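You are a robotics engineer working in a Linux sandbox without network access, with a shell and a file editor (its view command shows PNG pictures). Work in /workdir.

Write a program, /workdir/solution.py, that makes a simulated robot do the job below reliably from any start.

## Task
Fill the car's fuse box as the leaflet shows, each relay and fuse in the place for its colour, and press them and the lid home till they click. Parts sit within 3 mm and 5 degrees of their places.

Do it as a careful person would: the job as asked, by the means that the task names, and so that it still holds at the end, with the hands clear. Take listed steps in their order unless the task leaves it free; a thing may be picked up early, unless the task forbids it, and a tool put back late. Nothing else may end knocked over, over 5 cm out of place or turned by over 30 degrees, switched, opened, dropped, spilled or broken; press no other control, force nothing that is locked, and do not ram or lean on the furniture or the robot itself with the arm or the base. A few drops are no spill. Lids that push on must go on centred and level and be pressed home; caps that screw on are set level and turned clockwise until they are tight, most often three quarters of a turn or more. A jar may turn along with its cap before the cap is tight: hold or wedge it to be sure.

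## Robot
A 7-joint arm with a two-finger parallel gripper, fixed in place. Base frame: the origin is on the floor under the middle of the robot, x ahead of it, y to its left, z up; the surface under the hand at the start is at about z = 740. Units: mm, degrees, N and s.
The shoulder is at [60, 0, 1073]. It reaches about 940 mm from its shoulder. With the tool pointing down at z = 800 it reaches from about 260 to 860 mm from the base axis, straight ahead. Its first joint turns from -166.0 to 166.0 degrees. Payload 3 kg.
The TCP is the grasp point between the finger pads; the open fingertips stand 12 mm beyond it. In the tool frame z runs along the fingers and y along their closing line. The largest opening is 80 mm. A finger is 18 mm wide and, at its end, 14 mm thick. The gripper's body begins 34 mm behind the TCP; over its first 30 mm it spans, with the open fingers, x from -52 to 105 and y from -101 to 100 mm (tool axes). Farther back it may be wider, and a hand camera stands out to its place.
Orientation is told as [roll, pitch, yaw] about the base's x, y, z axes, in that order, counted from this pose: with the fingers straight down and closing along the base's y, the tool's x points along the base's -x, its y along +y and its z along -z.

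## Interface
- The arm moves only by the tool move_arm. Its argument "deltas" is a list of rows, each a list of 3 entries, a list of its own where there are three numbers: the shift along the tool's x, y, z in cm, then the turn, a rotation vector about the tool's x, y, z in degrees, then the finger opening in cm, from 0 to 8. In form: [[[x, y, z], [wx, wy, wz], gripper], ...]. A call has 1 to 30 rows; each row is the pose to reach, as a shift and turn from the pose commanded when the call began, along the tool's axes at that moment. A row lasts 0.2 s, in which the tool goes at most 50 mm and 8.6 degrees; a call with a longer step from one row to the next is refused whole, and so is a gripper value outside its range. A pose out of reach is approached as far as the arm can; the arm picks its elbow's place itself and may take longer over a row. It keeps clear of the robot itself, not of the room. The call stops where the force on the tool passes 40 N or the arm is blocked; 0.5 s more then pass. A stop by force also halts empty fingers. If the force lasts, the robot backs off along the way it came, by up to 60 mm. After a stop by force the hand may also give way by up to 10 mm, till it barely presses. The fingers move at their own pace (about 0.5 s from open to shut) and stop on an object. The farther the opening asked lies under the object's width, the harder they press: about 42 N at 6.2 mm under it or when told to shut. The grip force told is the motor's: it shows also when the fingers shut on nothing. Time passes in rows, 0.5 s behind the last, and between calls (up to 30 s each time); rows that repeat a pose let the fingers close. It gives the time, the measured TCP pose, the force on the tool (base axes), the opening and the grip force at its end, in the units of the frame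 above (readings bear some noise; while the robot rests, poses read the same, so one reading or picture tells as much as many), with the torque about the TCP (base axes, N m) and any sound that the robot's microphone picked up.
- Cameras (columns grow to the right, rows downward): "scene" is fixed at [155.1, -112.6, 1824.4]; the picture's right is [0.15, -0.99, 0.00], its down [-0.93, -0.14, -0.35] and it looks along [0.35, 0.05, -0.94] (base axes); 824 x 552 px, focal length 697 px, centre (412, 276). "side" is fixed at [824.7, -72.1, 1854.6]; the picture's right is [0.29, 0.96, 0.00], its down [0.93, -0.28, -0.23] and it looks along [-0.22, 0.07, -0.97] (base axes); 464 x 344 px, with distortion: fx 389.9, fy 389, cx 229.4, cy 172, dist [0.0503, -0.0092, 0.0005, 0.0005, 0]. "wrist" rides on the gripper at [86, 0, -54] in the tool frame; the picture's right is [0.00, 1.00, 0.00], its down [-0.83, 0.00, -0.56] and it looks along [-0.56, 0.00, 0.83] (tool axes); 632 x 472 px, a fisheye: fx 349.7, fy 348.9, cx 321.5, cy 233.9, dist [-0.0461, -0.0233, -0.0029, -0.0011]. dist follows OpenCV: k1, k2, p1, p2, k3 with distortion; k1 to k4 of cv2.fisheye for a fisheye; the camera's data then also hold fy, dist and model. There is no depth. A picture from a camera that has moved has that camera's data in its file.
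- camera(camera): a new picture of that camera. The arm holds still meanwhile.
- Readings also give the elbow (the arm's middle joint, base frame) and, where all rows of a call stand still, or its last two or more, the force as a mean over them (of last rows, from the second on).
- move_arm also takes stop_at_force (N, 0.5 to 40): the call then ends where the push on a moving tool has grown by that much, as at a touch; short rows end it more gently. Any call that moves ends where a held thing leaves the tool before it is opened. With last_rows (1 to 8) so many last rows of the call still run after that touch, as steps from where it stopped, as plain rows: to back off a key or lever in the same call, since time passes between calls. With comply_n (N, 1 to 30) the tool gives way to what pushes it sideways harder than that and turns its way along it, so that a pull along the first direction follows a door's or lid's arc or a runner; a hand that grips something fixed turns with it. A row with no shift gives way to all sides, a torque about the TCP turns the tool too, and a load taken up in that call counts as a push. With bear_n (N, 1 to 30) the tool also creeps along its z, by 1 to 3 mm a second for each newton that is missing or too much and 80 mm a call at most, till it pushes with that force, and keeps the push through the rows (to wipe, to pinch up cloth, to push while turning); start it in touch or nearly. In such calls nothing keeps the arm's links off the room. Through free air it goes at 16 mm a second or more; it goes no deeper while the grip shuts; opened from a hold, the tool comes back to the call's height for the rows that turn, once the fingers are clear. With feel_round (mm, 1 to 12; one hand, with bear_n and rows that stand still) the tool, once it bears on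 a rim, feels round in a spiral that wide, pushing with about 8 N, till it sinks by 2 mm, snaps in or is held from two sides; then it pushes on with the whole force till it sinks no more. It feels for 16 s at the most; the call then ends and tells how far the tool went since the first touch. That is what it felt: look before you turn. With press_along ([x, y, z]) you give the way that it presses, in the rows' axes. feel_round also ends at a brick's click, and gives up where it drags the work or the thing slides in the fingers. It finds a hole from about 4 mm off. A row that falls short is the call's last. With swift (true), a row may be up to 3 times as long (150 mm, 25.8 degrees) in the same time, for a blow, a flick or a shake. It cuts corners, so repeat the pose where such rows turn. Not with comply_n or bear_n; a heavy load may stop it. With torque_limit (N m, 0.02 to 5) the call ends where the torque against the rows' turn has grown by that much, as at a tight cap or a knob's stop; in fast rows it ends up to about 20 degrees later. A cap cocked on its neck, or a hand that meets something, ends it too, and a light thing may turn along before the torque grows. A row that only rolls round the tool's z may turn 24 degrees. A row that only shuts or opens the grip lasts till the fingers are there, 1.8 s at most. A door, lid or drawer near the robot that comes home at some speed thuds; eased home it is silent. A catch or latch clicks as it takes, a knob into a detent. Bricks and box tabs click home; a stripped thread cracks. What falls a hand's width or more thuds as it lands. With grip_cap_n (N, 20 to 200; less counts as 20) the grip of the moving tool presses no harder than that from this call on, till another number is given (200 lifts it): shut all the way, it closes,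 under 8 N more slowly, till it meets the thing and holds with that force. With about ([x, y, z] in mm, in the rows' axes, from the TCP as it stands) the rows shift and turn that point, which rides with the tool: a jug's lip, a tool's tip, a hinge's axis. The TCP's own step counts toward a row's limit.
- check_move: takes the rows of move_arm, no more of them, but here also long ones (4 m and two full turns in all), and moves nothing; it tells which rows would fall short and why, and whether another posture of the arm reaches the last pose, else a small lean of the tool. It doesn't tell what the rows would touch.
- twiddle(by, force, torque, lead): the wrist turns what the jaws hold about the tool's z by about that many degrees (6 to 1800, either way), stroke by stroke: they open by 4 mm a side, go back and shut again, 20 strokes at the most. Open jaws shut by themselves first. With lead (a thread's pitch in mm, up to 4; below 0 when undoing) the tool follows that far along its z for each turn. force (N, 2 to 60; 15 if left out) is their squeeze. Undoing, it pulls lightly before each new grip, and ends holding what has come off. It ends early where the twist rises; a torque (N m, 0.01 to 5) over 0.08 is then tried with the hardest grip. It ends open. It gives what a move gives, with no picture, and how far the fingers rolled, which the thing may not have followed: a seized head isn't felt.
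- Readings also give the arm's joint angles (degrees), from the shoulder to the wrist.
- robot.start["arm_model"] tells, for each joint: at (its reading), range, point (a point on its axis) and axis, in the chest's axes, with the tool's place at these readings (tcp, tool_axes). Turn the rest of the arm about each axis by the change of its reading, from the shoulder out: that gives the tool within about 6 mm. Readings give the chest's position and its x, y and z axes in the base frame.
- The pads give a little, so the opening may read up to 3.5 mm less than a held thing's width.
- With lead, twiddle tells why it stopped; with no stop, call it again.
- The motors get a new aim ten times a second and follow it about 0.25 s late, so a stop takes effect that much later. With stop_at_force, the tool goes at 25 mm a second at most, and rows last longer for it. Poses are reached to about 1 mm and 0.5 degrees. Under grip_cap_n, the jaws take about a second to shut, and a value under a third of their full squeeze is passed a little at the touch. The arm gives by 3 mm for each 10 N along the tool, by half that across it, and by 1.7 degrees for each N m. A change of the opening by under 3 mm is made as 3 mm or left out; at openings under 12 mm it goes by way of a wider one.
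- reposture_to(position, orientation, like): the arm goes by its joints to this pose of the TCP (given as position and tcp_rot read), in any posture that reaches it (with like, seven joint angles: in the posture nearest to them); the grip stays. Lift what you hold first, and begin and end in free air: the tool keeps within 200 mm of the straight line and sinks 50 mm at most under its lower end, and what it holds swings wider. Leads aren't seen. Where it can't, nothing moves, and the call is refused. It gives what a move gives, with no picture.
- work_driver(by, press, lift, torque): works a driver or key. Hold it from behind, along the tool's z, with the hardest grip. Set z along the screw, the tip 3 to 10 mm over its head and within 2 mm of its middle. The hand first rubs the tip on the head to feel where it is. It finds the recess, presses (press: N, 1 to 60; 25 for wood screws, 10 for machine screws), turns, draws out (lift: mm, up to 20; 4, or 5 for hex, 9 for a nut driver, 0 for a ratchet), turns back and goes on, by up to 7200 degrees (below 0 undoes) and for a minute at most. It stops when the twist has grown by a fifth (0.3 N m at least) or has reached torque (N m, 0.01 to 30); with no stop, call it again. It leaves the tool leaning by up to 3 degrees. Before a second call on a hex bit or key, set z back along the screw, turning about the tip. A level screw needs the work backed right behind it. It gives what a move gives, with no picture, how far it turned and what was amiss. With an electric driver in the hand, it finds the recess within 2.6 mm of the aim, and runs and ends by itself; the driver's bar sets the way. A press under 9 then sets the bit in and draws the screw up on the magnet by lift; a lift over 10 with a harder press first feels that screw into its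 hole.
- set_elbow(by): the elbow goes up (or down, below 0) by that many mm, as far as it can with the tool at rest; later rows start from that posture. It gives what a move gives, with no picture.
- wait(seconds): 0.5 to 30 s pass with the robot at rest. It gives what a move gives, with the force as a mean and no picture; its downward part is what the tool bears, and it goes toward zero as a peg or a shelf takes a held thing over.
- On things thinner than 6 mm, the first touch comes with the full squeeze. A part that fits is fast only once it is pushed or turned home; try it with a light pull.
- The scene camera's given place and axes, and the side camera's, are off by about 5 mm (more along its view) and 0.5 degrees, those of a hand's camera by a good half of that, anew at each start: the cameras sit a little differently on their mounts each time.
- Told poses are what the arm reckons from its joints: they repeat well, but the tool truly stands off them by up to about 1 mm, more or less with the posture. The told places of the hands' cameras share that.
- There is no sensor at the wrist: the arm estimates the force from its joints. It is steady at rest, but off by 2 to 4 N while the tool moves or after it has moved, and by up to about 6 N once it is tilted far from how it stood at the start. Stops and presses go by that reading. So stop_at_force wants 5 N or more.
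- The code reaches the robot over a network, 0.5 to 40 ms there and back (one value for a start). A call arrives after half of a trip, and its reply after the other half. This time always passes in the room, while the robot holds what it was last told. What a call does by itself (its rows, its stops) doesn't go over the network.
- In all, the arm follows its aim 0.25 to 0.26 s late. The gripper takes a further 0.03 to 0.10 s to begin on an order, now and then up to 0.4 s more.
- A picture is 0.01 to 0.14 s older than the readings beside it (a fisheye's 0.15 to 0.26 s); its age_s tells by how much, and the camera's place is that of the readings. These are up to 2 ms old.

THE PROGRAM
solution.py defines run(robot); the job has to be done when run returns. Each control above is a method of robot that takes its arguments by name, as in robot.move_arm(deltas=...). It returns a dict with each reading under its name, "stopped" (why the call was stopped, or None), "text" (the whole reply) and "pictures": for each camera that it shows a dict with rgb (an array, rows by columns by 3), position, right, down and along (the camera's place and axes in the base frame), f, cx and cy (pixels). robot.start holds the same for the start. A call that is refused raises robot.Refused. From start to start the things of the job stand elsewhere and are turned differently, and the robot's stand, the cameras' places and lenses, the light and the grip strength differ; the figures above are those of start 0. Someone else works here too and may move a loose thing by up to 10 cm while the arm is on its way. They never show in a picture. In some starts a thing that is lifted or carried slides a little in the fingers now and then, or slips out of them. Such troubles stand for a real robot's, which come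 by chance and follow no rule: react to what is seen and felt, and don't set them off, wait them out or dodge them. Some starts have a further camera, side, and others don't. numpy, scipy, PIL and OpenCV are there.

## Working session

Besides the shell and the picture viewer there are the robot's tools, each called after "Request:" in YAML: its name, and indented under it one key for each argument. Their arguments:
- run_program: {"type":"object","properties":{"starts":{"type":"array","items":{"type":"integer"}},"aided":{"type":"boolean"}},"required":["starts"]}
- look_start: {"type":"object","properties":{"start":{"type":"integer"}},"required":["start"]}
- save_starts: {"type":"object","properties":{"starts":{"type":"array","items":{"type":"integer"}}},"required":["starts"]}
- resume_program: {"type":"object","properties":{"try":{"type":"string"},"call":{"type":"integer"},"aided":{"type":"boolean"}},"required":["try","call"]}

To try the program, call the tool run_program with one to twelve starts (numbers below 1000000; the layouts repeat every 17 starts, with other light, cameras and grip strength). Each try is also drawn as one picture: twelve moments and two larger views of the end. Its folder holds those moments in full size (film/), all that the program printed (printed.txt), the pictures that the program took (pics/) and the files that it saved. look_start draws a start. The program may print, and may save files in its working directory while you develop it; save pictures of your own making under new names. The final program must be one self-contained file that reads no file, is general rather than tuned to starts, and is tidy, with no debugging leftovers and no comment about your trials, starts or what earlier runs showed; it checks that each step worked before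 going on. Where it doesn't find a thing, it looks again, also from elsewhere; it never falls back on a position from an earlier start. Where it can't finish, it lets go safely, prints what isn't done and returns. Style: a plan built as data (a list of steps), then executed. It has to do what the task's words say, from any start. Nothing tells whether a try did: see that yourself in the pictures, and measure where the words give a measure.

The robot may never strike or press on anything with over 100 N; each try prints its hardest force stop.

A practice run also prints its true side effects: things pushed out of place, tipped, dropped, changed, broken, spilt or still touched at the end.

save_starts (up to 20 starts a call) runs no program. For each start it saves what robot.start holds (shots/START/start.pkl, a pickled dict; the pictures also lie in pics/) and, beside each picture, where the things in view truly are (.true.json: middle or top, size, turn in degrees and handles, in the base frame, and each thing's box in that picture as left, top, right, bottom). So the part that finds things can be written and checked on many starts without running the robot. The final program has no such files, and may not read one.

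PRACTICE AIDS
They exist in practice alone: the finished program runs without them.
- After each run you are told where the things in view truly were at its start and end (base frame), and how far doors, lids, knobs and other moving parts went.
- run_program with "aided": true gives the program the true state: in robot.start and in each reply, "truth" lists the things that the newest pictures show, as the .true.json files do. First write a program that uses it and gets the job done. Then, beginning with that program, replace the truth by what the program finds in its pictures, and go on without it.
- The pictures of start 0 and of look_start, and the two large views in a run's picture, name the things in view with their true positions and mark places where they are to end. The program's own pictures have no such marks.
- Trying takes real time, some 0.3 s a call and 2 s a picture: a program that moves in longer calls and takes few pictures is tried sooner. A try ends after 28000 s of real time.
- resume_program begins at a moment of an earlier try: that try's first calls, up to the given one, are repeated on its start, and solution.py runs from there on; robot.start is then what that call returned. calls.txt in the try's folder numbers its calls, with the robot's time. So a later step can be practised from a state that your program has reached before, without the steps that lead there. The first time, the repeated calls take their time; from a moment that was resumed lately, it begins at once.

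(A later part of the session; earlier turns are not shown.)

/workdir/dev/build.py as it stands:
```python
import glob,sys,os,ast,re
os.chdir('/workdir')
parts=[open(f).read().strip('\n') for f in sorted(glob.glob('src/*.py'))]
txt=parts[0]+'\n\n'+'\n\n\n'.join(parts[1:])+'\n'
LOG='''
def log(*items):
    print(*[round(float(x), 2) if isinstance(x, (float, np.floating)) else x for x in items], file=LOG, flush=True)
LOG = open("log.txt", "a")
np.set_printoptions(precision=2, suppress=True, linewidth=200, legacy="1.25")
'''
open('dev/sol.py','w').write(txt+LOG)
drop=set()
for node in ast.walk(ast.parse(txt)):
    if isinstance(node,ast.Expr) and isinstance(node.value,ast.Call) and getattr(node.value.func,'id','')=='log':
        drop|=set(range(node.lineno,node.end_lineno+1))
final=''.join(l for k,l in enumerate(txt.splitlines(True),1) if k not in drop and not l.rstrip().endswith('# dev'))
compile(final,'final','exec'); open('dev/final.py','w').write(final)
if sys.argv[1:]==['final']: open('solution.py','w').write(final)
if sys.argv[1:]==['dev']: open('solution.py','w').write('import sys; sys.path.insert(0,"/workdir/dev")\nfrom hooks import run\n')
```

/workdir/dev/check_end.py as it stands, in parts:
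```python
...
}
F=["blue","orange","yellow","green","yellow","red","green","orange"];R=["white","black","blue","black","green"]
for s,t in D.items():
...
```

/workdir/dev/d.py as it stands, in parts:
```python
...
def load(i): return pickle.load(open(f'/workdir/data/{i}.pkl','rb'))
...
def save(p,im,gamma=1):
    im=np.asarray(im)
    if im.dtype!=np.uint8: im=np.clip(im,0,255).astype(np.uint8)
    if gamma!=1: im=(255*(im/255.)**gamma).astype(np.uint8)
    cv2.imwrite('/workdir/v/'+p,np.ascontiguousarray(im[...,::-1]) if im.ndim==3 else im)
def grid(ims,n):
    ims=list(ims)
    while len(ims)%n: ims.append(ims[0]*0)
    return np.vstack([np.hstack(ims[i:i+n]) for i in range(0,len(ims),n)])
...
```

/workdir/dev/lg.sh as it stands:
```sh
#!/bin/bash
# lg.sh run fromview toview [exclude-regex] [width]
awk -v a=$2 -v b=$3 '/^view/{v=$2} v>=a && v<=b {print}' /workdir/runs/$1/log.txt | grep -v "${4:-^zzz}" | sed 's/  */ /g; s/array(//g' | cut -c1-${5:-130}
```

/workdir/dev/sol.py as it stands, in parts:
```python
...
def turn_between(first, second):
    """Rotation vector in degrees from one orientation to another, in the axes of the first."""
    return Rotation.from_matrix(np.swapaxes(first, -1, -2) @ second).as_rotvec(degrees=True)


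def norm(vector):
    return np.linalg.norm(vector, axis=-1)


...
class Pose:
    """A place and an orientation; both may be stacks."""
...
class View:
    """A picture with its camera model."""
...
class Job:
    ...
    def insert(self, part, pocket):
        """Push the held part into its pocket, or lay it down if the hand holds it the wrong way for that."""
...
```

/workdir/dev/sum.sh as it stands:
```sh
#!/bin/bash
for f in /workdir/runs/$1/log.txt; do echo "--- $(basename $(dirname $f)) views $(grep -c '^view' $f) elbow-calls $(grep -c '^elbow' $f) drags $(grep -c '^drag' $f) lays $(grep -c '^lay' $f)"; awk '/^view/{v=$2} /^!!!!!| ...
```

Request:
run_program:
  starts: [2013,2014,2015,2016,2017,314159,271828,999983,123456,654321]

```text
start 2013: the program ran to its end; ended at 1335 s after 1033 calls; force stops 0; side effects: none; picture: runs/052_start2013/film.png
truly, at the start (base frame, mm): fuse box middle [665.0, 66.0, 765.0], turned -90.0 degrees; blue fuse middle [680.0, 226.0, 748.0], turned -78.0 degrees; orange fuse middle [651.0, 450.0, 744.0], turned 75.0 degrees; yellow fuse middle [586.0, 390.0, 767.0], turned -87.0 degrees; green fuse middle [564.0, 462.0, 744.0], turned 62.0 degrees; yellow fuse middle [557.0, 225.0, 750.0], turned -49.0 degrees; red fuse middle [645.0, 390.0, 767.0], turned -90.0 degrees; green fuse middle [487.0, 364.0, 744.0], turned 121.0 degrees; orange fuse middle [696.0, 273.0, 744.0], turned 97.0 degrees; white relay middle [479.0, -285.0, 750.0], turned -42.0 degrees; black relay middle [555.0, -115.0, 768.0], turned -90.0 degrees; blue relay middle [555.0, -165.0, 768.0], turned -90.0 degrees; black relay middle [502.0, -344.0, 750.0], turned -40.0 degrees; green relay middle [695.0, -81.0, 755.0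], turned 94.0 degrees; clear lid middle [699.0, -315.0, 777.0], turned -130.0 degrees; relay stand middle [630.0, -215.0, 750.0], turned -90.0 degrees
truly, at the end (base frame, mm): fuse box middle [665.0, 66.0, 765.0], turned -90.0 degrees; blue fuse middle [641.0, 140.0, 789.0], turned -90.0 degrees; orange fuse middle [641.0, 119.0, 789.0], turned -90.0 degrees; yellow fuse middle [641.0, 98.0, 789.0], turned -90.0 degrees; green fuse middle [641.0, 77.0, 789.0], turned -90.0 degrees; yellow fuse middle [641.0, 56.0, 789.0], turned -90.0 degrees; red fuse middle [640.0, 35.0, 789.0], turned -90.0 degrees; green fuse middle [640.0, 14.0, 789.0], turned -90.0 degrees; orange fuse middle [640.0, -7.0, 789.0], turned -90.0 degrees; white relay middle [697.0, 134.0, 793.0], turned -90.0 degrees; black relay middle [697.0, 32.0, 792.0], turned -90.0 degrees; blue relay middle [697.0, 66.0, 792.0], turned -90.0 degrees; black relay middle [697.0, 100.0, 793.0], turned -90.0 degrees; green relay middle [696.0, -2.0, 793.0], turned -90.0 degrees; clear lid middle [665.0, 66.0, 804.0], turned -90.0 degrees; fuse box leaflet middle [888.0, 53.0, 873.0], turned -97.0 degrees
Done.

start 2014: the program ran to its end; ended at 1385 s after 1076 calls; force stops 0; side effects: none; picture: runs/052_start2014/film.png
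truly, at the start (base frame, mm): fuse box middle [605.0, -80.0, 765.0], turned -90.0 degrees; blue fuse middle [556.0, 285.0, 748.0], turned 91.0 degrees; orange fuse middle [581.0, 64.0, 744.0], turned -155.0 degrees; yellow fuse middle [660.0, 72.0, 744.0], turned -4.0 degrees; green fuse middle [610.0, 285.0, 747.0], turned 85.0 degrees; yellow fuse middle [701.0, 154.0, 744.0], turned -95.0 degrees; red fuse middle [649.0, 282.0, 749.0], turned 90.0 degrees; green fuse middle [645.0, 160.0, 767.0], turned -90.0 degrees; orange fuse middle [716.0, 231.0, 744.0], turned 67.0 degrees; white relay middle [612.0, -504.0, 752.0], turned -94.0 degrees; black relay middle [549.0, -225.0, 752.0], turned 86.0 degrees; blue relay middle [555.0, -315.0, 768.0], turned -90.0 degrees; black relay middle [505.0, -488.0, 750.0], turned -13.0 degrees; green relay middle [555.0, -365.0, 768.0], turned -90.0 degrees; clear lid middle [670.0, -365.0, 780.0], turned -90.0 degrees; fuse stand middle [615.0, 180.0, 751.0], turned -90.0 degrees
truly, at the end (base frame, mm): fuse box middle [605.0, -80.0, 765.0], turned -90.0 degrees; blue fuse middle [581.0, -6.0, 789.0], turned -90.0 degrees; orange fuse middle [581.0, -153.0, 789.0], turned -90.0 degrees; yellow fuse middle [581.0, -48.0, 789.0], turned -90.0 degrees; green fuse middle [581.0, -132.0, 789.0], turned -90.0 degrees; yellow fuse middle [581.0, -90.0, 789.0], turned -90.0 degrees; red fuse middle [581.0, -111.0, 789.0], turned -90.0 degrees; green fuse middle [581.0, -69.0, 789.0], turned -90.0 degrees; orange fuse middle [581.0, -27.0, 789.0], turned -90.0 degrees; white relay middle [637.0, -12.0, 793.0], turned -90.0 degrees; black relay middle [637.0, -114.0, 793.0], turned -90.0 degrees; blue relay middle [637.0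, -80.0, 793.0], turned -90.0 degrees; black relay middle [637.0, -46.0, 793.0], turned -90.0 degrees; green relay middle [637.0, -148.0, 793.0], turned -90.0 degrees; clear lid middle [605.0, -80.0, 804.0], turned 90.0 degrees; fuse box leaflet middle [883.0, 16.0, 873.0], turned -94.0 degrees
Done.

start 2015: the program ran to its end; ended at 1469 s after 1137 calls; force stops 0; side effects: none; picture: runs/052_start2015/film.png
truly, at the start (base frame, mm): fuse box middle [484.0, 513.0, 765.0], turned -45.0 degrees; blue fuse middle [262.0, 792.0, 755.0], turned 135.0 degrees; orange fuse middle [420.0, 719.0, 744.0], turned -80.0 degrees; yellow fuse middle [369.0, 774.0, 744.0], turned -177.0 degrees; green fuse middle [202.0, 691.0, 744.0], turned 32.0 degrees; yellow fuse middle [272.0, 697.0, 767.0], turned -45.0 degrees; red fuse middle [395.0, 641.0, 747.0], turned -100.0 degrees; green fuse middle [309.0, 823.0, 744.0], turned 151.0 degrees; orange fuse middle [329.0, 640.0, 767.0], turned -45.0 degrees; white relay middle [650.0, 156.0, 750.0], turned -111.0 degrees; black relay middle [524.0, 314.0, 750.0], turned -36.0 degrees; blue relay middle [615.0, 311.0, 768.0], turned -45.0 degrees; black relay middle [721.0, 148.0, 750.0], turned -89.0 degrees; green relay middle [675.0, 307.0, 758.0], turned 37.0 degrees; clear lid middle [815.0, 350.0, 780.0], turned -127.0 degrees; relay stand middle [704.0, 329.0, 750.0], turned -45.0 degrees
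truly, at the end (base frame, mm): fuse box middle [484.0, 513.0, 765.0], turned -45.0 degrees; blue fuse middle [415.0, 548.0, 789.0], turned -45.0 degrees; orange fuse middle [519.0, 444.0, 789.0], turned -45.0 degrees; yellow fuse middle [475.0, 488.0, 789.0], turned -45.0 degrees; green fuse middle [460.0, 503.0, 789.0], turned 135.0 degrees; yellow fuse middle [445.0, 518.0, 789.0], turned -45.0 degrees; red fuse middle [490.0, 473.0, 789.0], turned -45.0 degrees; green fuse middle [504.0, 458.0, 789.0], turned -45.0 degrees; orange fuse middle [430.0, 533.0, 789.0], turned -45.0 degrees; white relay middle [459.0, 583.0, 793.0], turned -45.0 degrees; black relay middle [531.0, 511.0, 792.0], turned -45.0 degrees; blue relay middle [507.0, 535.0, 793.0], turned -45.0 degrees; black relay middle [483.0, 560.0, 793.0], turned -45.0 degrees; green relay middle [555.0, 487.0, 792.0], turned -45.0 degrees; clear lid middle [484.0, 513.0, 804.0], turned -45.0 degrees; fuse box leaflet middle [613.0, 756.0, 873.0], turned -47.0 degrees
Done.

start 2016: the program ran to its end; ended at 1395 s after 1074 calls; force stops 0; side effects: none; picture: runs/052_start2016/film.png
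truly, at the start (base frame, mm): fuse box middle [605.0, -130.0, 765.0], turned -90.0 degrees; blue fuse middle [708.0, 246.0, 744.0], turned -9.0 degrees; orange fuse middle [585.0, 110.0, 767.0], turned -90.0 degrees; yellow fuse middle [642.0, 25.0, 747.0], turned -151.0 degrees; green fuse middle [713.0, 158.0, 744.0], turned -158.0 degrees; yellow fuse middle [708.0, 64.0, 744.0], turned -123.0 degrees; red fuse middle [576.0, 22.0, 744.0], turned 144.0 degrees; green fuse middle [537.0, 185.0, 749.0], turned 178.0 degrees; orange fuse middle [585.0, 70.0, 767.0], turned -90.0 degrees; white relay middle [515.0, -559.0, 750.0], turned 102.0 degrees; black relay middle [555.0, -315.0, 768.0], turned -90.0 degrees; blue relay middle [702.0, -297.0, 758.0], turned 73.0 degrees; black relay middle [484.0, -479.0, 750.0], turned 178.0 degrees; green relay middle [749.0, -381.0, 754.0], turned 0.0 degrees; clear lid middle [719.0, -489.0, 779.0], turned 16.0 degrees; fuse stand middle [615.0, 130.0, 751.0], turned -90.0 degrees
truly, at the end (base frame, mm): fuse box middle [605.0, -130.0, 765.0], turned -90.0 degrees; blue fuse middle [580.0, -56.0, 789.0], turned -90.0 degrees; orange fuse middle [581.0, -203.0, 789.0], turned -90.0 degrees; yellow fuse middle [581.0, -140.0, 789.0], turned -90.0 degrees; green fuse middle [581.0, -119.0, 789.0], turned -90.0 degrees; yellow fuse middle [580.0, -98.0, 790.0], turned -90.0 degrees; red fuse middle [581.0, -161.0, 789.0], turned -90.0 degrees; green fuse middle [581.0, -182.0, 789.0], turned -90.0 degrees; orange fuse middle [580.0, -77.0, 789.0], turned -90.0 degrees; white relay middle [637.0, -62.0, 793.0], turned -90.0 degrees; black relay middle [637.0, -164.0, 793.0], turned -90.0 degrees; blue relay middle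 [637.0, -130.0, 792.0], turned -90.0 degrees; black relay middle [637.0, -96.0, 793.0], turned -90.0 degrees; green relay middle [637.0, -198.0, 793.0], turned -90.0 degrees; clear lid middle [605.0, -130.0, 804.0], turned 90.0 degrees; fuse box leaflet middle [899.0, -72.0, 873.0], turned -103.0 degrees
Done.

start 2017: the program ran to its end; ended at 1289 s after 978 calls; force stops 0; side effects: none; picture: runs/052_start2017/film.png
truly, at the start (base frame, mm): fuse box middle [605.0, -15.0, 765.0], turned 0.0 degrees; blue fuse middle [484.0, 368.0, 744.0], turned -92.0 degrees; orange fuse middle [436.0, 139.0, 744.0], turned -31.0 degrees; yellow fuse middle [626.0, 341.0, 744.0], turned 118.0 degrees; green fuse middle [585.0, 290.0, 767.0], turned -90.0 degrees; yellow fuse middle [696.0, 193.0, 747.0], turned -8.0 degrees; red fuse middle [645.0, 290.0, 767.0], turned -90.0 degrees; green fuse middle [645.0, 210.0, 767.0], turned -90.0 degrees; orange fuse middle [534.0, 186.0, 747.0], turned -139.0 degrees; white relay middle [460.0, -402.0, 750.0], turned -100.0 degrees; black relay middle [486.0, -185.0, 750.0], turned -118.0 degrees; blue relay middle [555.0, -265.0, 768.0], turned -90.0 degrees; black relay middle [514.0, -423.0, 752.0], turned -180.0 degrees; green relay middle [555.0, -315.0, 768.0], turned -90.0 degrees; clear lid middle [670.0, -315.0, 780.0], turned -90.0 degrees; relay stand middle [630.0, -315.0, 750.0], turned -90.0 degrees
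truly, at the end (base frame, mm): fuse box middle [605.0, -15.0, 765.0], turned 0.0 degrees; blue fuse middle [532.0, -39.0, 789.0], turned 0.0 degrees; orange fuse middle [553.0, -38.0, 789.0], turned 0.0 degrees; yellow fuse middle [616.0, -38.0, 789.0], turned 0.0 degrees; green fuse middle [658.0, -39.0, 789.0], turned 0.0 degrees; yellow fuse middle [574.0, -38.0, 789.0], turned 0.0 degrees; red fuse middle [637.0, -39.0, 789.0], turned 0.0 degrees; green fuse middle [595.0, -39.0, 789.0], turned 0.0 degrees; orange fuse middle [679.0, -39.0, 789.0], turned 0.0 degrees; white relay middle [537.0, 17.0, 792.0], turned 0.0 degrees; black relay middle [571.0, 18.0, 792.0], turned 0.0 degrees; blue relay middle [605.0, 18.0, 792.0], turned 0.0 degrees; black relay middle [639.0, 17.0, 792.0], turned 0.0 degrees; green relay middle [673.0, 17.0, 793.0], turned 0.0 degrees; clear lid middle [605.0, -15.0, 804.0], turned 180.0 degrees; fuse stand middle [616.0, 230.0, 751.0], turned -90.0 degrees
Done.

start 314159: the program ran to its end; ended at 1232 s after 1017 calls; force stops 0; side effects: none; picture: runs/052_start314159/film.png
truly, at the start (base frame, mm): fuse box middle [661.0, -35.0, 765.0], turned -173.0 degrees; blue fuse middle [747.0, 167.0, 744.0], turned 12.0 degrees; orange fuse middle [635.0, 160.0, 767.0], turned -90.0 degrees; yellow fuse middle [484.0, 144.0, 744.0], turned -101.0 degrees; green fuse middle [651.0, 285.0, 748.0], turned 89.0 degrees; yellow fuse middle [757.0, 94.0, 744.0], turned -53.0 degrees; red fuse middle [695.0, 240.0, 767.0], turned -90.0 degrees; green fuse middle [695.0, 160.0, 767.0], turned -90.0 degrees; orange fuse middle [692.0, 69.0, 745.0], turned -102.0 degrees; white relay middle [569.0, -503.0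, 754.0], turned -130.0 degrees; black relay middle [609.0, -223.0, 753.0], turned 90.0 degrees; blue relay middle [605.0, -315.0, 768.0], turned -90.0 degrees; black relay middle [694.0, -504.0, 751.0], turned -46.0 degrees; green relay middle [605.0, -365.0, 768.0], turned -90.0 degrees; clear lid middle [720.0, -365.0, 780.0], turned -90.0 degrees
truly, at the end (base frame, mm): fuse box middle [661.0, -38.0, 765.0], turned -173.0 degrees; blue fuse middle [731.0, -5.0, 789.0], turned -173.0 degrees; orange fuse middle [710.0, -7.0, 789.0], turned -173.0 degrees; yellow fuse middle [689.0, -10.0, 789.0], turned -173.0 degrees; green fuse middle [606.0, -21.0, 789.0], turned -173.0 degrees; yellow fuse middle [648.0, -15.0, 789.0], turned -173.0 degrees; red fuse middle [627.0, -18.0, 789.0], turned -173.0 degrees; green fuse middle [669.0, -13.0, 789.0], turned -173.0 degrees; orange fuse middle [585.0, -23.0, 789.0], turned -173.0 degrees; white relay middle [733.0, -61.0, 793.0], turned -173.0 degrees; black relay middle [699.0, -65.0, 793.0], turned -173.0 degrees; blue relay middle [665.0, -70.0, 793.0], turned -173.0 degrees; black relay middle [631.0, -74.0, 793.0], turned -173.0 degrees; green relay middle [598.0, -78.0, 793.0], turned -173.0 degrees; clear lid middle [661.0, -38.0, 804.0], turned -173.0 degrees; fuse stand middle [665.0, 180.0, 751.0], turned -90.0 degrees
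Done.

start 271828: the program ran to its end; ended at 1355 s after 1094 calls; force stops 0; side effects: none; picture: runs/052_start271828/film.png
truly, at the start (base frame, mm): fuse box middle [556.0, 429.0, 765.0], turned 125.0 degrees; blue fuse middle [350.0, 633.0, 767.0], turned -45.0 degrees; orange fuse middle [402.0, 694.0, 744.0], turned -175.0 degrees; yellow fuse middle [438.0, 619.0, 744.0], turned -51.0 degrees; green fuse middle [225.0, 503.0, 744.0], turned -103.0 degrees; yellow fuse middle [308.0, 590.0, 767.0], turned -45.0 degrees; red fuse middle [360.0, 695.0, 749.0], turned -39.0 degrees; green fuse middle [455.0, 564.0, 749.0], turned -43.0 degrees; orange fuse middle [300.0, 519.0, 744.0], turned -145.0 degrees; white relay middle [683.0, 101.0, 752.0], turned -162.0 degrees; black relay middle [556.0, 229.0, 750.0], turned -170.0 degrees; blue relay middle [691.0, 285.0, 758.0], turned -111.0 degrees; black relay middle [769.0, 55.0, 754.0], turned -33.0 degrees; green relay middle [708.0, 203.0, 758.0], turned -158.0 degrees; clear lid middle [864.0, 234.0, 778.0], turned 54.0 degrees
truly, at the end (base frame, mm): fuse box middle [556.0, 428.0, 765.0], turned 125.0 degrees; blue fuse middle [617.0, 381.0, 789.0], turned 125.0 degrees; orange fuse middle [534.0, 502.0, 789.0], turned 125.0 degrees; yellow fuse middle [570.0, 451.0, 789.0], turned 125.0 degrees; green fuse middle [581.0, 433.0, 789.0], turned 125.0 degrees; yellow fuse middle [594.0, 416.0, 789.0], turned 125.0 degrees; red fuse middle [557.0, 468.0, 789.0], turned 125.0 degrees; green fuse middle [546.0, 485.0, 789.0], turned -55.0 degrees; orange fuse middle [605.0, 399.0, 789.0], turned 125.0 degrees; white relay middle [568.0, 354.0, 792.0], turned 125.0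 degrees; black relay middle [548.0, 382.0, 792.0], turned -55.0 degrees; blue relay middle [530.0, 411.0, 793.0], turned -55.0 degrees; black relay middle [510.0, 439.0, 792.0], turned -55.0 degrees; green relay middle [491.0, 466.0, 792.0], turned -55.0 degrees; clear lid middle [556.0, 428.0, 804.0], turned 125.0 degrees; fuse box leaflet middle [651.0, 650.0, 873.0], turned -44.0 degrees
Done.

start 999983: the program ran to its end; ended at 1571 s after 1214 calls; force stops 0; side effects: none; picture: runs/052_start999983/film.png
truly, at the start (base frame, mm): fuse box middle [484.0, 513.0, 765.0], turned -45.0 degrees; blue fuse middle [262.0, 792.0, 755.0], turned 135.0 degrees; orange fuse middle [420.0, 719.0, 744.0], turned -80.0 degrees; yellow fuse middle [369.0, 774.0, 744.0], turned -177.0 degrees; green fuse middle [202.0, 691.0, 744.0], turned 32.0 degrees; yellow fuse middle [272.0, 696.0, 767.0], turned -45.0 degrees; red fuse middle [395.0, 641.0, 747.0], turned -100.0 degrees; green fuse middle [309.0, 823.0, 744.0], turned 151.0 degrees; orange fuse middle [329.0, 640.0, 767.0], turned -45.0 degrees; white relay middle [650.0, 156.0, 750.0], turned -111.0 degrees; black relay middle [524.0, 314.0, 750.0], turned -36.0 degrees; blue relay middle [615.0, 311.0, 768.0], turned -45.0 degrees; black relay middle [721.0, 148.0, 750.0], turned -89.0 degrees; green relay middle [675.0, 307.0, 758.0], turned 37.0 degrees; clear lid middle [815.0, 350.0, 780.0], turned -127.0 degrees; relay stand middle [704.0, 329.0, 750.0], turned -45.0 degrees
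truly, at the end (base frame, mm): fuse box middle [484.0, 513.0, 765.0], turned -45.0 degrees; blue fuse middle [415.0, 547.0, 789.0], turned -45.0 degrees; orange fuse middle [519.0, 443.0, 789.0], turned -45.0 degrees; yellow fuse middle [475.0, 488.0, 789.0], turned -45.0 degrees; green fuse middle [460.0, 503.0, 789.0], turned 135.0 degrees; yellow fuse middle [445.0, 518.0, 789.0], turned -45.0 degrees; red fuse middle [489.0, 473.0, 789.0], turned -45.0 degrees; green fuse middle [504.0, 458.0, 789.0], turned -45.0 degrees; orange fuse middle [430.0, 532.0, 789.0], turned -45.0 degrees; white relay middle [459.0, 583.0, 793.0], turned -45.0 degrees; black relay middle [483.0, 559.0, 793.0], turned -45.0 degrees; blue relay middle [507.0, 535.0, 792.0], turned -45.0 degrees; black relay middle [531.0, 511.0, 793.0], turned -45.0 degrees; green relay middle [555.0, 487.0, 793.0], turned -45.0 degrees; clear lid middle [484.0, 513.0, 804.0], turned -45.0 degrees; fuse box leaflet middle [613.0, 756.0, 873.0], turned -47.0 degrees
Done.

start 123456: the program ran to its end; ended at 1647 s after 1163 calls; force stops 0; side effects: none; picture: runs/052_start123456/film.png
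truly, at the start (base frame, mm): fuse box middle [578.0, 398.0, 765.0], turned 41.0 degrees; blue fuse middle [395.0, 679.0, 767.0], turned -46.0 degrees; orange fuse middle [380.0, 608.0, 767.0], turned -46.0 degrees; yellow fuse middle [451.0, 621.0, 767.0], turned -46.0 degrees; green fuse middle [324.0, 666.0, 767.0], turned -46.0 degrees; yellow fuse middle [338.0, 741.0, 748.0], turned 132.0 degrees; red fuse middle [421.0, 725.0, 747.0], turned 8.0 degrees; green fuse middle [423.0, 650.0, 767.0], turned -46.0 degrees; orange fuse middle [481.0, 659.0, 747.0], turned 44.0 degrees; white relay middle [695.0, 109.0, 750.0], turned -78.0 degrees; black relay middle [594.0, 236.0, 750.0], turned 135.0 degrees; blue relay middle [698.0, 234.0, 768.0], turned -48.0 degrees; black relay middle [761.0, 50.0, 750.0], turned 108.0 degrees; green relay middle [732.0, 197.0, 768.0], turned -48.0 degrees; clear lid middle [817.0, 275.0, 780.0], turned -48.0 degrees; fuse stand middle [387.0, 644.0, 751.0], turned -46.0 degrees
truly, at the end (base frame, mm): fuse box middle [575.0, 395.0, 765.0], turned 41.0 degrees; blue fuse middle [536.0, 329.0, 789.0], turned 41.0 degrees; orange fuse middle [551.0, 343.0, 789.0], turned 41.0 degrees; yellow fuse middle [567.0, 357.0, 789.0], turned 41.0 degrees; green fuse middle [631.0, 412.0, 790.0], turned 41.0 degrees; yellow fuse middle [599.0, 385.0, 789.0], turned 41.0 degrees; red fuse middle [615.0, 398.0, 789.0], turned 41.0 degrees; green fuse middle [583.0, 370.0, 789.0], turned 41.0 degrees; orange fuse middle [647.0, 425.0, 790.0], turned 41.0 degrees; white relay middle [503.0, 375.0, 793.0], turned 41.0 degrees; black relay middle [580.0, 442.0, 793.0], turned 41.0 degrees; blue relay middle [554.0, 419.0, 792.0],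 turned 41.0 degrees; black relay middle [529.0, 397.0, 793.0], turned 41.0 degrees; green relay middle [606.0, 464.0, 793.0], turned 41.0 degrees; clear lid middle [575.0, 395.0, 804.0], turned -139.0 degrees; fuse box leaflet middle [770.0, 634.0, 873.0], turned -52.0 degrees
Done.

start 654321: the program ran to its end; ended at 1324 s after 1019 calls; force stops 0; side effects: none; picture: runs/052_start654321/film.png
truly, at the start (base frame, mm): fuse box middle [605.0, -80.0, 765.0], turned -90.0 degrees; blue fuse middle [556.0, 285.0, 748.0], turned 91.0 degrees; orange fuse middle [581.0, 64.0, 744.0], turned -155.0 degrees; yellow fuse middle [660.0, 72.0, 744.0], turned -4.0 degrees; green fuse middle [610.0, 285.0, 747.0], turned 85.0 degrees; yellow fuse middle [701.0, 154.0, 744.0], turned -95.0 degrees; red fuse middle [649.0, 282.0, 749.0], turned 90.0 degrees; green fuse middle [645.0, 160.0, 767.0], turned -90.0 degrees; orange fuse middle [716.0, 231.0, 744.0], turned 67.0 degrees; white relay middle [612.0, -504.0, 752.0], turned -94.0 degrees; black relay middle [549.0, -225.0, 752.0], turned 86.0 degrees; blue relay middle [555.0, -315.0, 768.0], turned -90.0 degrees; black relay middle [505.0, -488.0, 750.0], turned -13.0 degrees; green relay middle [555.0, -365.0, 768.0], turned -90.0 degrees; clear lid middle [670.0, -365.0, 780.0], turned -90.0 degrees; relay stand middle [630.0, -365.0, 750.0], turned -90.0 degrees
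truly, at the end (base frame, mm): fuse box middle [605.0, -80.0, 765.0], turned -90.0 degrees; blue fuse middle [581.0, -6.0, 789.0], turned -90.0 degrees; orange fuse middle [581.0, -153.0, 790.0], turned -90.0 degrees; yellow fuse middle [581.0, -48.0, 789.0], turned -90.0 degrees; green fuse middle [581.0, -132.0, 789.0], turned -90.0 degrees; yellow fuse middle [581.0, -90.0, 789.0], turned -90.0 degrees; red fuse middle [581.0, -111.0, 789.0], turned -90.0 degrees; green fuse middle [581.0, -69.0, 789.0], turned -90.0 degrees; orange fuse middle [581.0, -27.0, 789.0], turned -90.0 degrees; white relay middle [637.0, -12.0, 793.0], turned -90.0 degrees; black relay middle [637.0, -114.0, 792.0], turned -90.0 degrees; blue relay middle [637.0, -80.0, 792.0], turned -90.0 degrees; black relay middle [637.0, -46.0, 793.0], turned -90.0 degrees; green relay middle [637.0, -148.0, 792.0], turned -90.0 degrees; clear lid middle [605.0, -80.0, 804.0], turned -90.0 degrees; fuse box leaflet middle [883.0, 16.0, 873.0], turned -94.0 degrees
Done.
```

```bash
cd /workdir; cmp solution.py runs/052_start654321/solution.py && echo "solution.py is the file that ran"; python3 - <<'EOF'
src=open('dev/check_end.py').read()
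head,tail=src.split("D={")[0],src[src.index('F=["blue"'):]
D={
2013:"665 66 -90|641 140 641 119 641 98 641 77 641 56 640 35 640 14 640 -7|697 134 697 32 697 66 697 100 696 -2|665 66",
2014:"605 -80 -90|581 -6 581 -153 581 -48 581 -132 581 -90 581 -111 581 -69 581 -27|637 -12 637 -114 637 -80 637 -46 637 -148|605 -80",
2015:"484 513 -45|415 548 519 444 475 488 460 503 445 518 490 473 504 458 430 533|459 583 531 511 507 535 483 560 555 487|484 513",
2016:"605 -130 -90|580 -56 581 -203 581 -140 581 -119 580 -98 581 -161 581 -182 580 -77|637 -62 637 -164 637 -130 637 -96 637 -198|605 -130",
2017:"605 -15 0|532 -39 553 -38 616 -38 658 -39 574 -38 637 -39 595 -39 679 -39|537 17 571 18 605 18 639 17 673 17|605 -15",
314159:"661 -38 -173|731 -5 710 -7 689 -10 606 -21 648 -15 627 -18 669 -13 585 -23|733 -61 699 -65 665 -70 631 -74 598 -78|661 -38",
271828:"556 428 125|617 381 534 502 570 451 581 433 594 416 557 468 546 485 605 399|568 354 548 382 530 411 510 439 491 466|556 428",
999983:"484 513 -45|415 547 519 443 475 488 460 503 445 518 489 473 504 458 430 532|459 583 483 559 507 535 531 511 555 487|484 513",
123456:"575 395 41|536 329 551 343 567 357 631 412 599 385 615 398 583 370 647 425|503 375 580 442 554 419 529 397 606 464|575 395",
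654321:"605 -80 -90|581 -6 581 -153 581 -48 581 -132 581 -90 581 -111 581 -69 581 -27|637 -12 637 -114 637 -80 637 -46 637 -148|605 -80",
}
exec(head+tail)
EOF
```

```text
solution.py is the file that ran
2013 colours right worst 1.1 mm lid off 0.0
2014 colours right worst 0.5 mm lid off 0.0
2015 colours right worst 1.0 mm lid off 0.0
2016 colours right worst 1.1 mm lid off 0.0
2017 colours right worst 1.1 mm lid off 0.0
314159 colours right worst 0.8 mm lid off 0.0
271828 colours right worst 1.5 mm lid off 0.0
999983 colours right worst 1.2 mm lid off 0.0
123456 colours right worst 1.3 mm lid off 0.0
654321 colours right worst 0.5 mm lid off 0.0
```

View /workdir/runs/052_start123456/film.png

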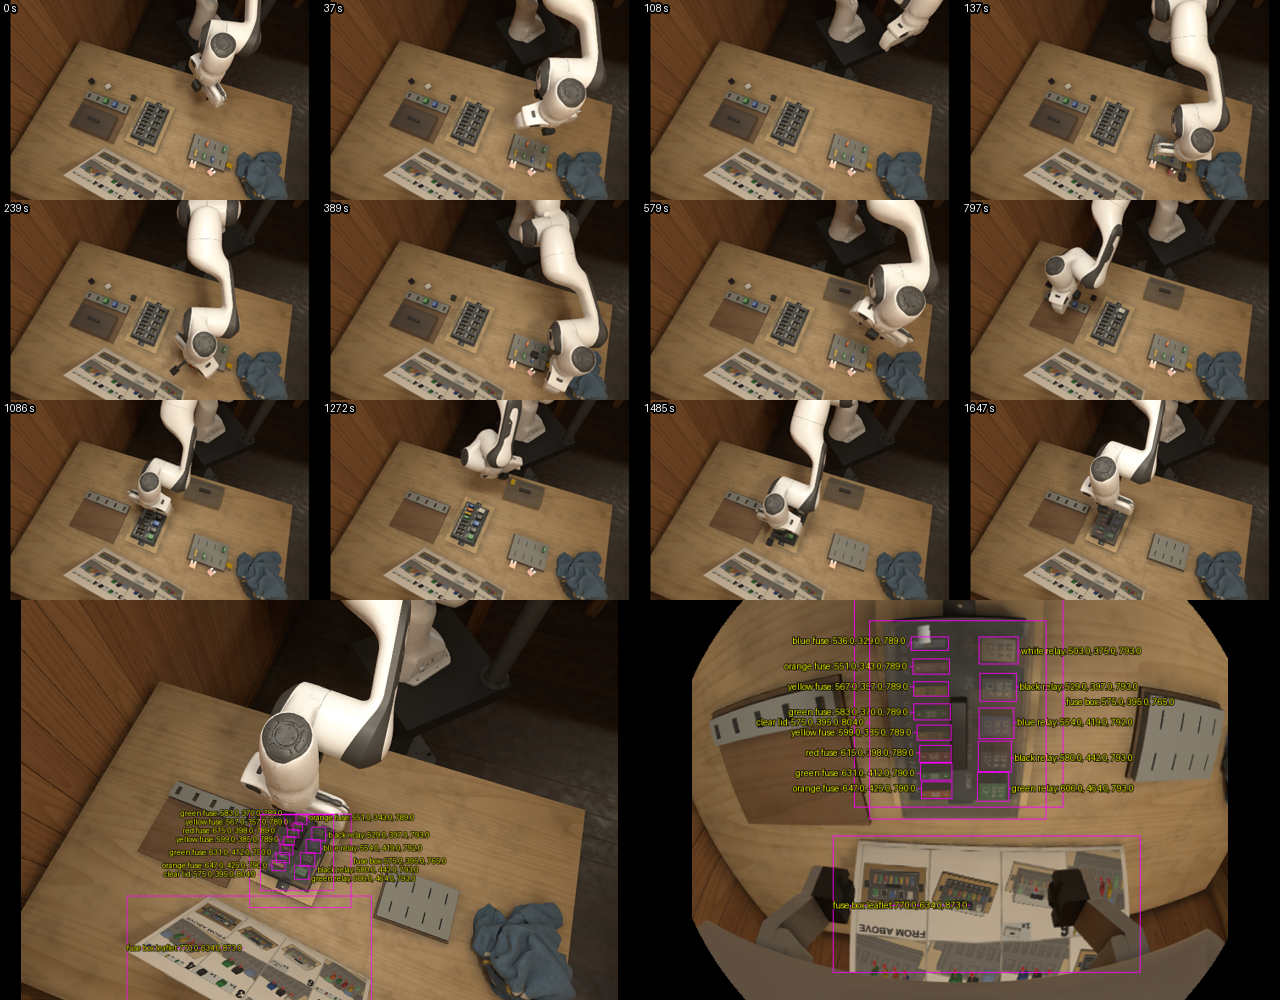

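```bash
cd /workdir; python3 dev/build.py dev
```

```text
(no output)
```

Request:
run_program:
  starts: [123456]

```text
start 123456: the program ran to its end; ended at 1641 s after 1161 calls; force stops 0; side effects: none; picture: runs/053_start123456/film.png
truly, at the start (base frame, mm): fuse box middle [578.0, 398.0, 765.0], turned 41.0 degrees; blue fuse middle [395.0, 679.0, 767.0], turned -46.0 degrees; orange fuse middle [380.0, 608.0, 767.0], turned -46.0 degrees; yellow fuse middle [451.0, 621.0, 767.0], turned -46.0 degrees; green fuse middle [324.0, 666.0, 767.0], turned -46.0 degrees; yellow fuse middle [338.0, 741.0, 748.0], turned 132.0 degrees; red fuse middle [421.0, 725.0, 747.0], turned 8.0 degrees; green fuse middle [423.0, 650.0, 767.0], turned -46.0 degrees; orange fuse middle [481.0, 659.0, 747.0], turned 44.0 degrees; white relay middle [695.0, 109.0, 750.0], turned -78.0 degrees; black relay middle [594.0, 236.0, 750.0], turned 135.0 degrees; blue relay middle [698.0, 234.0, 768.0], turned -48.0 degrees; black relay middle [761.0, 50.0, 750.0], turned 108.0 degrees; green relay middle [732.0, 197.0, 768.0], turned -48.0 degrees; clear lid middle [817.0, 275.0, 780.0], turned -48.0 degrees; fuse stand middle [387.0, 644.0, 751.0], turned -46.0 degrees
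truly, at the end (base frame, mm): fuse box middle [577.0, 398.0, 765.0], turned 41.0 degrees; blue fuse middle [538.0, 331.0, 789.0], turned 41.0 degrees; orange fuse middle [554.0, 345.0, 789.0], turned 41.0 degrees; yellow fuse middle [569.0, 359.0, 789.0], turned 41.0 degrees; green fuse middle [632.0, 414.0, 789.0], turned 41.0 degrees; yellow fuse middle [601.0, 386.0, 789.0], turned 41.0 degrees; red fuse middle [617.0, 400.0, 789.0], turned 41.0 degrees; green fuse middle [586.0, 372.0, 789.0], turned 41.0 degrees; orange fuse middle [649.0, 428.0, 789.0], turned 41.0 degrees; white relay middle [505.0, 377.0, 792.0], turned 41.0 degrees; black relay middle [531.0, 399.0, 793.0], turned 41.0 degrees; blue relay middle [556.0, 422.0, 793.0], turned 41.0 degrees; black relay middle [582.0, 444.0, 793.0], turned 41.0 degrees; green relay middle [607.0, 467.0, 792.0], turned 41.0 degrees; clear lid middle [577.0, 398.0, 804.0], turned -139.0 degrees; fuse box leaflet middle [770.0, 634.0, 873.0], turned -52.0 degrees
Done.
```

```bash
cd /workdir; cp dev/final_039.py solution.py; bash dev/sum.sh '053*' 130 12; bash dev/lg.sh 053_start123456 0 75 '^view\|push\|^check\|touch' 120 | head -70
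```

```text
--- 053_start123456 views 150 elbow-calls 0 drags 0 lays 6
65: no white relay is to be seen [265.8 376.2 840.8] [-0.9 -0.3 -2.6] -4.6
===== stand the lid on the table as a rest
found box [578.03 392.24 740. ] -138.58 0.37
found fuse stand [391.95 631.5 740. ] 134.15 0.53
found relay stand [779.72 239.56 740. ] -47.62 0.49
box 41.04 [0.37, 0.38]
found lid [819.39 268.73 745.38] 133.25 [-0.01 -0.02 1. ] [0.31]
found lid [818.39 268.31 744.78] 132.14 [-0.01 -0.01 1. ] [0.42]
found lid [817.95 268.16 745.24] 131.96 [-0.01 -0.01 1. ] [0.42]
search [('white relay', None, 0.0), ('black relay', [600., 226., 750.]), 0.35), ('blue relay', [698., 226., 771.]), 0.39
search [('white relay', None, 0.0), ('black relay', None, 0.0), ('blue relay', [695., 237., 768.]), 0.37), ('black relay
search [('white relay', None, 0.0), ('black relay', [598., 236., 748.]), 0.36), ('blue relay', [695., 237., 768.]), 0.44
search [('white relay', None, 0.0), ('black relay', [761., 47., 745.]), 0.33), ('black relay', [597., 236., 748.]), 0.36
search [('white relay', None, 0.0), ('black relay', [604., 229., 747.]), 0.36), ('black relay', None, 0.0), ('green rela
search [('white relay', None, 0.0), ('black relay', [767., 50., 747.]), 0.32), ('black relay', [604., 229., 747.]), 0.34
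lid 0.33 [815.14 267.02 746.08] [-0.01 0.01 1. ]
take lid 200.0 0.51 [132. 8. 1.] short 0.0 off [-0.06 0.04 0.49] width 13.7
 width 13.8 [-2.4 0.1 2.5]
 held lid 0.47 [-9.03 -0.8 58.04] [-0.18 -0.8 -5.17] [-2.45 -0.82 0.02]
 held lid 0.52 [-9.49 -3.57 61.37] [-0.46 -2.77 3.33] [-3.76 -1.28 0.77]
park [261.06 368.75 740. ] 135.0 short 7.7
===== press the white relay home
!!!!! no white relay is to be seen [265.8 376.2 840.8] [-0.9 -0.3 -2.6] -4.6

found box [581.45 392.6 740. ] 41.22 0.53
found fuse stand [392.69 640.82 740. ] 133.81 0.72
found relay stand [788.43 241.76 740. ] -48.04 0.65
```

```bash
cd /workdir; cat dev/d.py | head -40; grep -E "^(found|box |mount)" runs/053_start123456/log.txt | cut -c1-110 | tail -7; for f in runs/0{26,27,28,29,3,4,5}*/log.txt; do echo -n "$(basename $(dirname $f) | cut -d_ -f2):$(grep -m1 '^box ' $f | sed 's/.*\[//; s/\]//; s/ //g') "; done 2>/dev/null; echo; cat src/70_scene.py | sed -n '/def survey/,/self.wood = /p'
```

```text
import sys,pickle,time; sys.path.insert(0,'/workdir/dev')
import numpy as np, cv2
np.set_printoptions(precision=2,suppress=True,linewidth=170)
def load(i): return pickle.load(open(f'/workdir/data/{i}.pkl','rb'))
def tr(D,n): return [t for t in D['truth'] if n in t['name']]
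def save(p,im,gamma=1):
    im=np.asarray(im)
    if im.dtype!=np.uint8: im=np.clip(im,0,255).astype(np.uint8)
    if gamma!=1: im=(255*(im/255.)**gamma).astype(np.uint8)
    cv2.imwrite('/workdir/v/'+p,np.ascontiguousarray(im[...,::-1]) if im.ndim==3 else im)
def grid(ims,n):
    ims=list(ims)
    while len(ims)%n: ims.append(ims[0]*0)
    return np.vstack([np.hstack(ims[i:i+n]) for i in range(0,len(ims),n)])
from sol import *
def hand_of(v): return Pose(np.array(v['position'],float),Rotation.from_euler('xyz',v['tcp_rot'],degrees=True).as_matrix()@FINGERS_DOWN)
def crop(view,P,half=32,n=160):
    "virtual pinhole crop centred on P"
    d=unit(P-view.camera.p); r=unit(np.cross(d,-view.camera.R[:,1])*-1); r=unit(-view.camera.R[:,0]-d*dot(-view.camera.R[:,0],d)); dn=np.cross(d,r)
    a=(np.arange(n)+.5)/n*2*half-half
    pts=P+a[None,:,None]*r+a[:,None,None]*dn
    im=cv2.remap(view.rgb,view.project(pts).astype(np.float32),None,cv2.INTER_CUBIC)
    def to(Q):
        q=Q-view.camera.p; q=q*(dot(P-view.camera.p,d)/dot(q,d))[...,None]+view.camera.p-P
        return np.stack([dot(q,r),dot(q,dn)],-1)/(2*half)*n+n/2-.5
    return im,to
def orth(view,pose,z,w,h,res):
    a=(np.arange(int(w/res))+.5)*res-w/2; b=-((np.arange(int(h/res))+.5)*res-h/2)
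    P=np.stack(np.broadcast_arrays(a[None,:],b[:,None],z),-1).astype(float)
    return cv2.remap(view.rgb,view.project(pose.apply(P)).astype(np.float32),None,cv2.INTER_CUBIC)
def tpose(t): return flat_pose(t['centre'][0],t['centre'][1],t['yaw'])
def wviews(D,tags=('survey','close','away','start')):
    out=[]
    for v in D['views']:
        t=v['tag'] if isinstance(v['tag'],str) else v['tag'][0]
        if v['name']=='wrist' and t in tags:
            w=View(v['pic'],hand_of(v),v['opening']); w.tag=v['tag']; w.kind=t; out.append(w)
    return out
NO=Pose(np.zeros(3),np.eye(3))
def draw(im,view,shape,pose,col=(255,0,255),k=1,to=None):
found lid [818.39 268.31 744.78] 132.14 [-0.01 -0.01  1.  ] [0.42]
found lid [817.95 268.16 745.24] 131.96 [-0.01 -0.01  1.  ] [0.42]
found box [581.45 392.6  740.  ] 41.22 0.53
found fuse stand [392.69 640.82 740.  ] 133.81 0.72
found relay stand [788.43 241.76 740.  ] -48.04 0.65
box 41.12 [0.72, 0.59]
found lid [261.82 375.11 740.12] 134.8 [-0.  0.  1.] [0.66]
start21:0.73,0.59 start21:0.74,0.59 start4:0.64,0.52 start21:0.73,0.59 start4:0.65,0.52 start4: start21:0.73,0.59 start38:0.74,0.6 start4:0.62,0.5 start17:0.71,0.56 start18:0.73,0.57 start19:0.72,0.56 start20:0.7,0.54 start17:0.7,0.56 start18:0.72,0.58 start19:0.72,0.56 start20:0.7,0.54 start22:0.71,0.57 start23:0.51,0.42 start24:0.74,0.6 start25:0.59,0.73 start26:0.72,0.58 start27:0.66,0.52 start28:0.71,0.56 start29:0.7,0.55 start17:0.7,0.56 start18:0.72,0.57 start20:0.7,0.54 start24:0.74,0.6 start27:0.66,0.52 start30:0.72,0.57 start1000:0.55,0.7 start1001:0.64,0.52 start1002:0.73,0.58 start1003:0.73,0.58 start1004:0.74,0.59 start1005:0.65,0.51 start1006:0.7,0.53 start1007:0.73,0.59 start1008:0.57,0.71 start1009:0.59,0.73 start1010:0.72,0.58 start1011:0.73,0.56 start1012:0.66,0.52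 start1013:0.66,0.51 start1014:0.7,0.55 start1015:0.64,0.51 start1016:0.72,0.58 start1007:0.73,0.59 start21:0.73,0.59 start1007:0.73,0.59 start21:0.74,0.6 start1024:0.74,0.6 start2001:0.69,0.55 start2002:0.7,0.55 start2003:0.74,0.59 start2004:0.75,0.6 start2005:0.7,0.55 start2006:0.69,0.55 start2007:0.72,0.57 start2008:0.75,0.59 start2009:0.74,0.57 start2010:0.66,0.55 start2011:0.69,0.55 start2012:0.72,0.57 start123456:0.37,0.38 
    def survey(self):
        """Look over the whole table afresh."""
        if self.held is None:
            self.arm.grip(80)
        bearing, aside = self.first_bearing(), next(self.asides)
        rounds = [[SHOULDER + r * level(bearing + swing) for swing in swings] for r, swings in SURVEY]
        views, found = [], {}

        def look_round():
            places = sorted(rounds.pop(0), key=azimuth, reverse=bool(azimuth(self.arm.aim.p) > bearing))
            views.extend([self.look_down(place, azimuth(place) + aside) for place in places])

        while rounds and len(found) < len(FIXTURES):
            look_round()
            found = self.find_things(views, SHOULDER + 580 * level(bearing))
        if "box" not in found:
            raise Missing("the box is nowhere to be seen")
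        fixtures, middle = list(found.values()), found["box"].pose.p
        stands = sorted((thing.pose.p for thing in fixtures[1:]), key=lambda place: norm(place - self.arm.aim.p))
        for place, swings in zip(stands, ((-55, 10, 75, 140), (140, 75, 10, -55))):
            views += [self.look_down(place, azimuth(place) + swing + aside / 2) for swing in swings]
        self.mount = fit_mount(fixtures, views, self.mount)
        box = found["box"]
        ways_round = [flat_pose(*box.pose.p[:2], box.pose.yaw + flip) for flip in (0, 180)]
        box.pose, _ = max((fit_shape(BOX, pose, views, ON_TABLE) for pose in ways_round), key=lambda fit: fit[1])
        log("box", box.pose.yaw, [round(fit_shape(BOX, pose, views, ON_TABLE)[1], 2) for pose in ways_round])
        self.mount = fit_mount(fixtures, views, self.mount, (2.5, 1.8, 1.2))
        self.wood = wood_colour(views, middle)
```

```bash
cd /workdir; export OMP_NUM_THREADS=1 OPENBLAS_NUM_THREADS=1; cat > dev/mnt.py <<'EOF'
import sys,glob,os; sys.path.insert(0,'/workdir/dev')
from d import *
def vload(run,n):
    D=pickle.load(open(f'/workdir/runs/{run}/view{n:03d}.pkl','rb')); p=dict(D['pic']); p['rgb']=cv2.imdecode(p['rgb'],1)
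    return View(p,Pose(*D['hand']),D['opening']),D
def mstr(m): return np.round(np.append(m.p,turn_between(np.eye(3),m.R)),2)
def last_mount(run):
    f=sorted(glob.glob(f'/workdir/runs/{run}/view*.pkl'))[-1]
    return Pose(*pickle.load(open(f,'rb'))['mount'])
def first_views(run):
    out=[]
    for n in range(30):
        v,D=vload(run,n)
        if np.any(D['mount'][0]!=0): break
        out.append(v)
    return out
if __name__=='__main__':
    run='053_start123456'
    print('first',mstr(Pose(*vload(run,20)[1]['mount'])),'last',mstr(last_mount(run)))
    M=[]
    for r in sorted(glob.glob('/workdir/runs/0[2-5]*')):
        r=os.path.basename(r)
        if len(glob.glob(f'/workdir/runs/{r}/view*.pkl'))>20:
            try: M.append((r,mstr(last_mount(r))))
            except Exception as e: pass
    A=np.array([m for _,m in M]); print(len(A),'std',A.std(0),'mean',A.mean(0),'max',np.abs(A).max(0))
    for r,m in sorted(M,key=lambda x:-(np.linalg.norm(x[1][:3])+5*np.linalg.norm(x[1][3:])))[:6]: print(r,m)
    V=first_views(run); print(len(V))
    save('a.png',grid([cv2.resize(v.rgb,None,fx=.5,fy=.5) for v in V],4))
EOF
python3 dev/mnt.py
```

```text
first [ 0.11 -5.67 -3.73 -0.96  0.22  0.26] last [ 7.09  1.25 -6.16 -0.29 -0.05  0.08]
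88 std [1.6  2.03 3.02 0.19 0.21 0.2 ] mean [ 0.96  1.04 -0.18 -0.1   0.1  -0.03] max [7.09 4.68 7.38 0.53 0.56 0.48]
035_start1013 [ 4.25  4.18  6.46  0.13 -0.25  0.39]
053_start123456 [ 7.09  1.25 -6.16 -0.29 -0.05  0.08]
051_start2004 [ 1.12  0.71 -6.9   0.21  0.22  0.38]
032_start25 [ 2.94  3.27 -4.97 -0.24 -0.17  0.48]
022_start25 [ 2.78  3.56 -4.9  -0.18 -0.15  0.46]
051_start2010 [-1.49 -0.97 -7.38 -0.03  0.03 -0.24]
11
```

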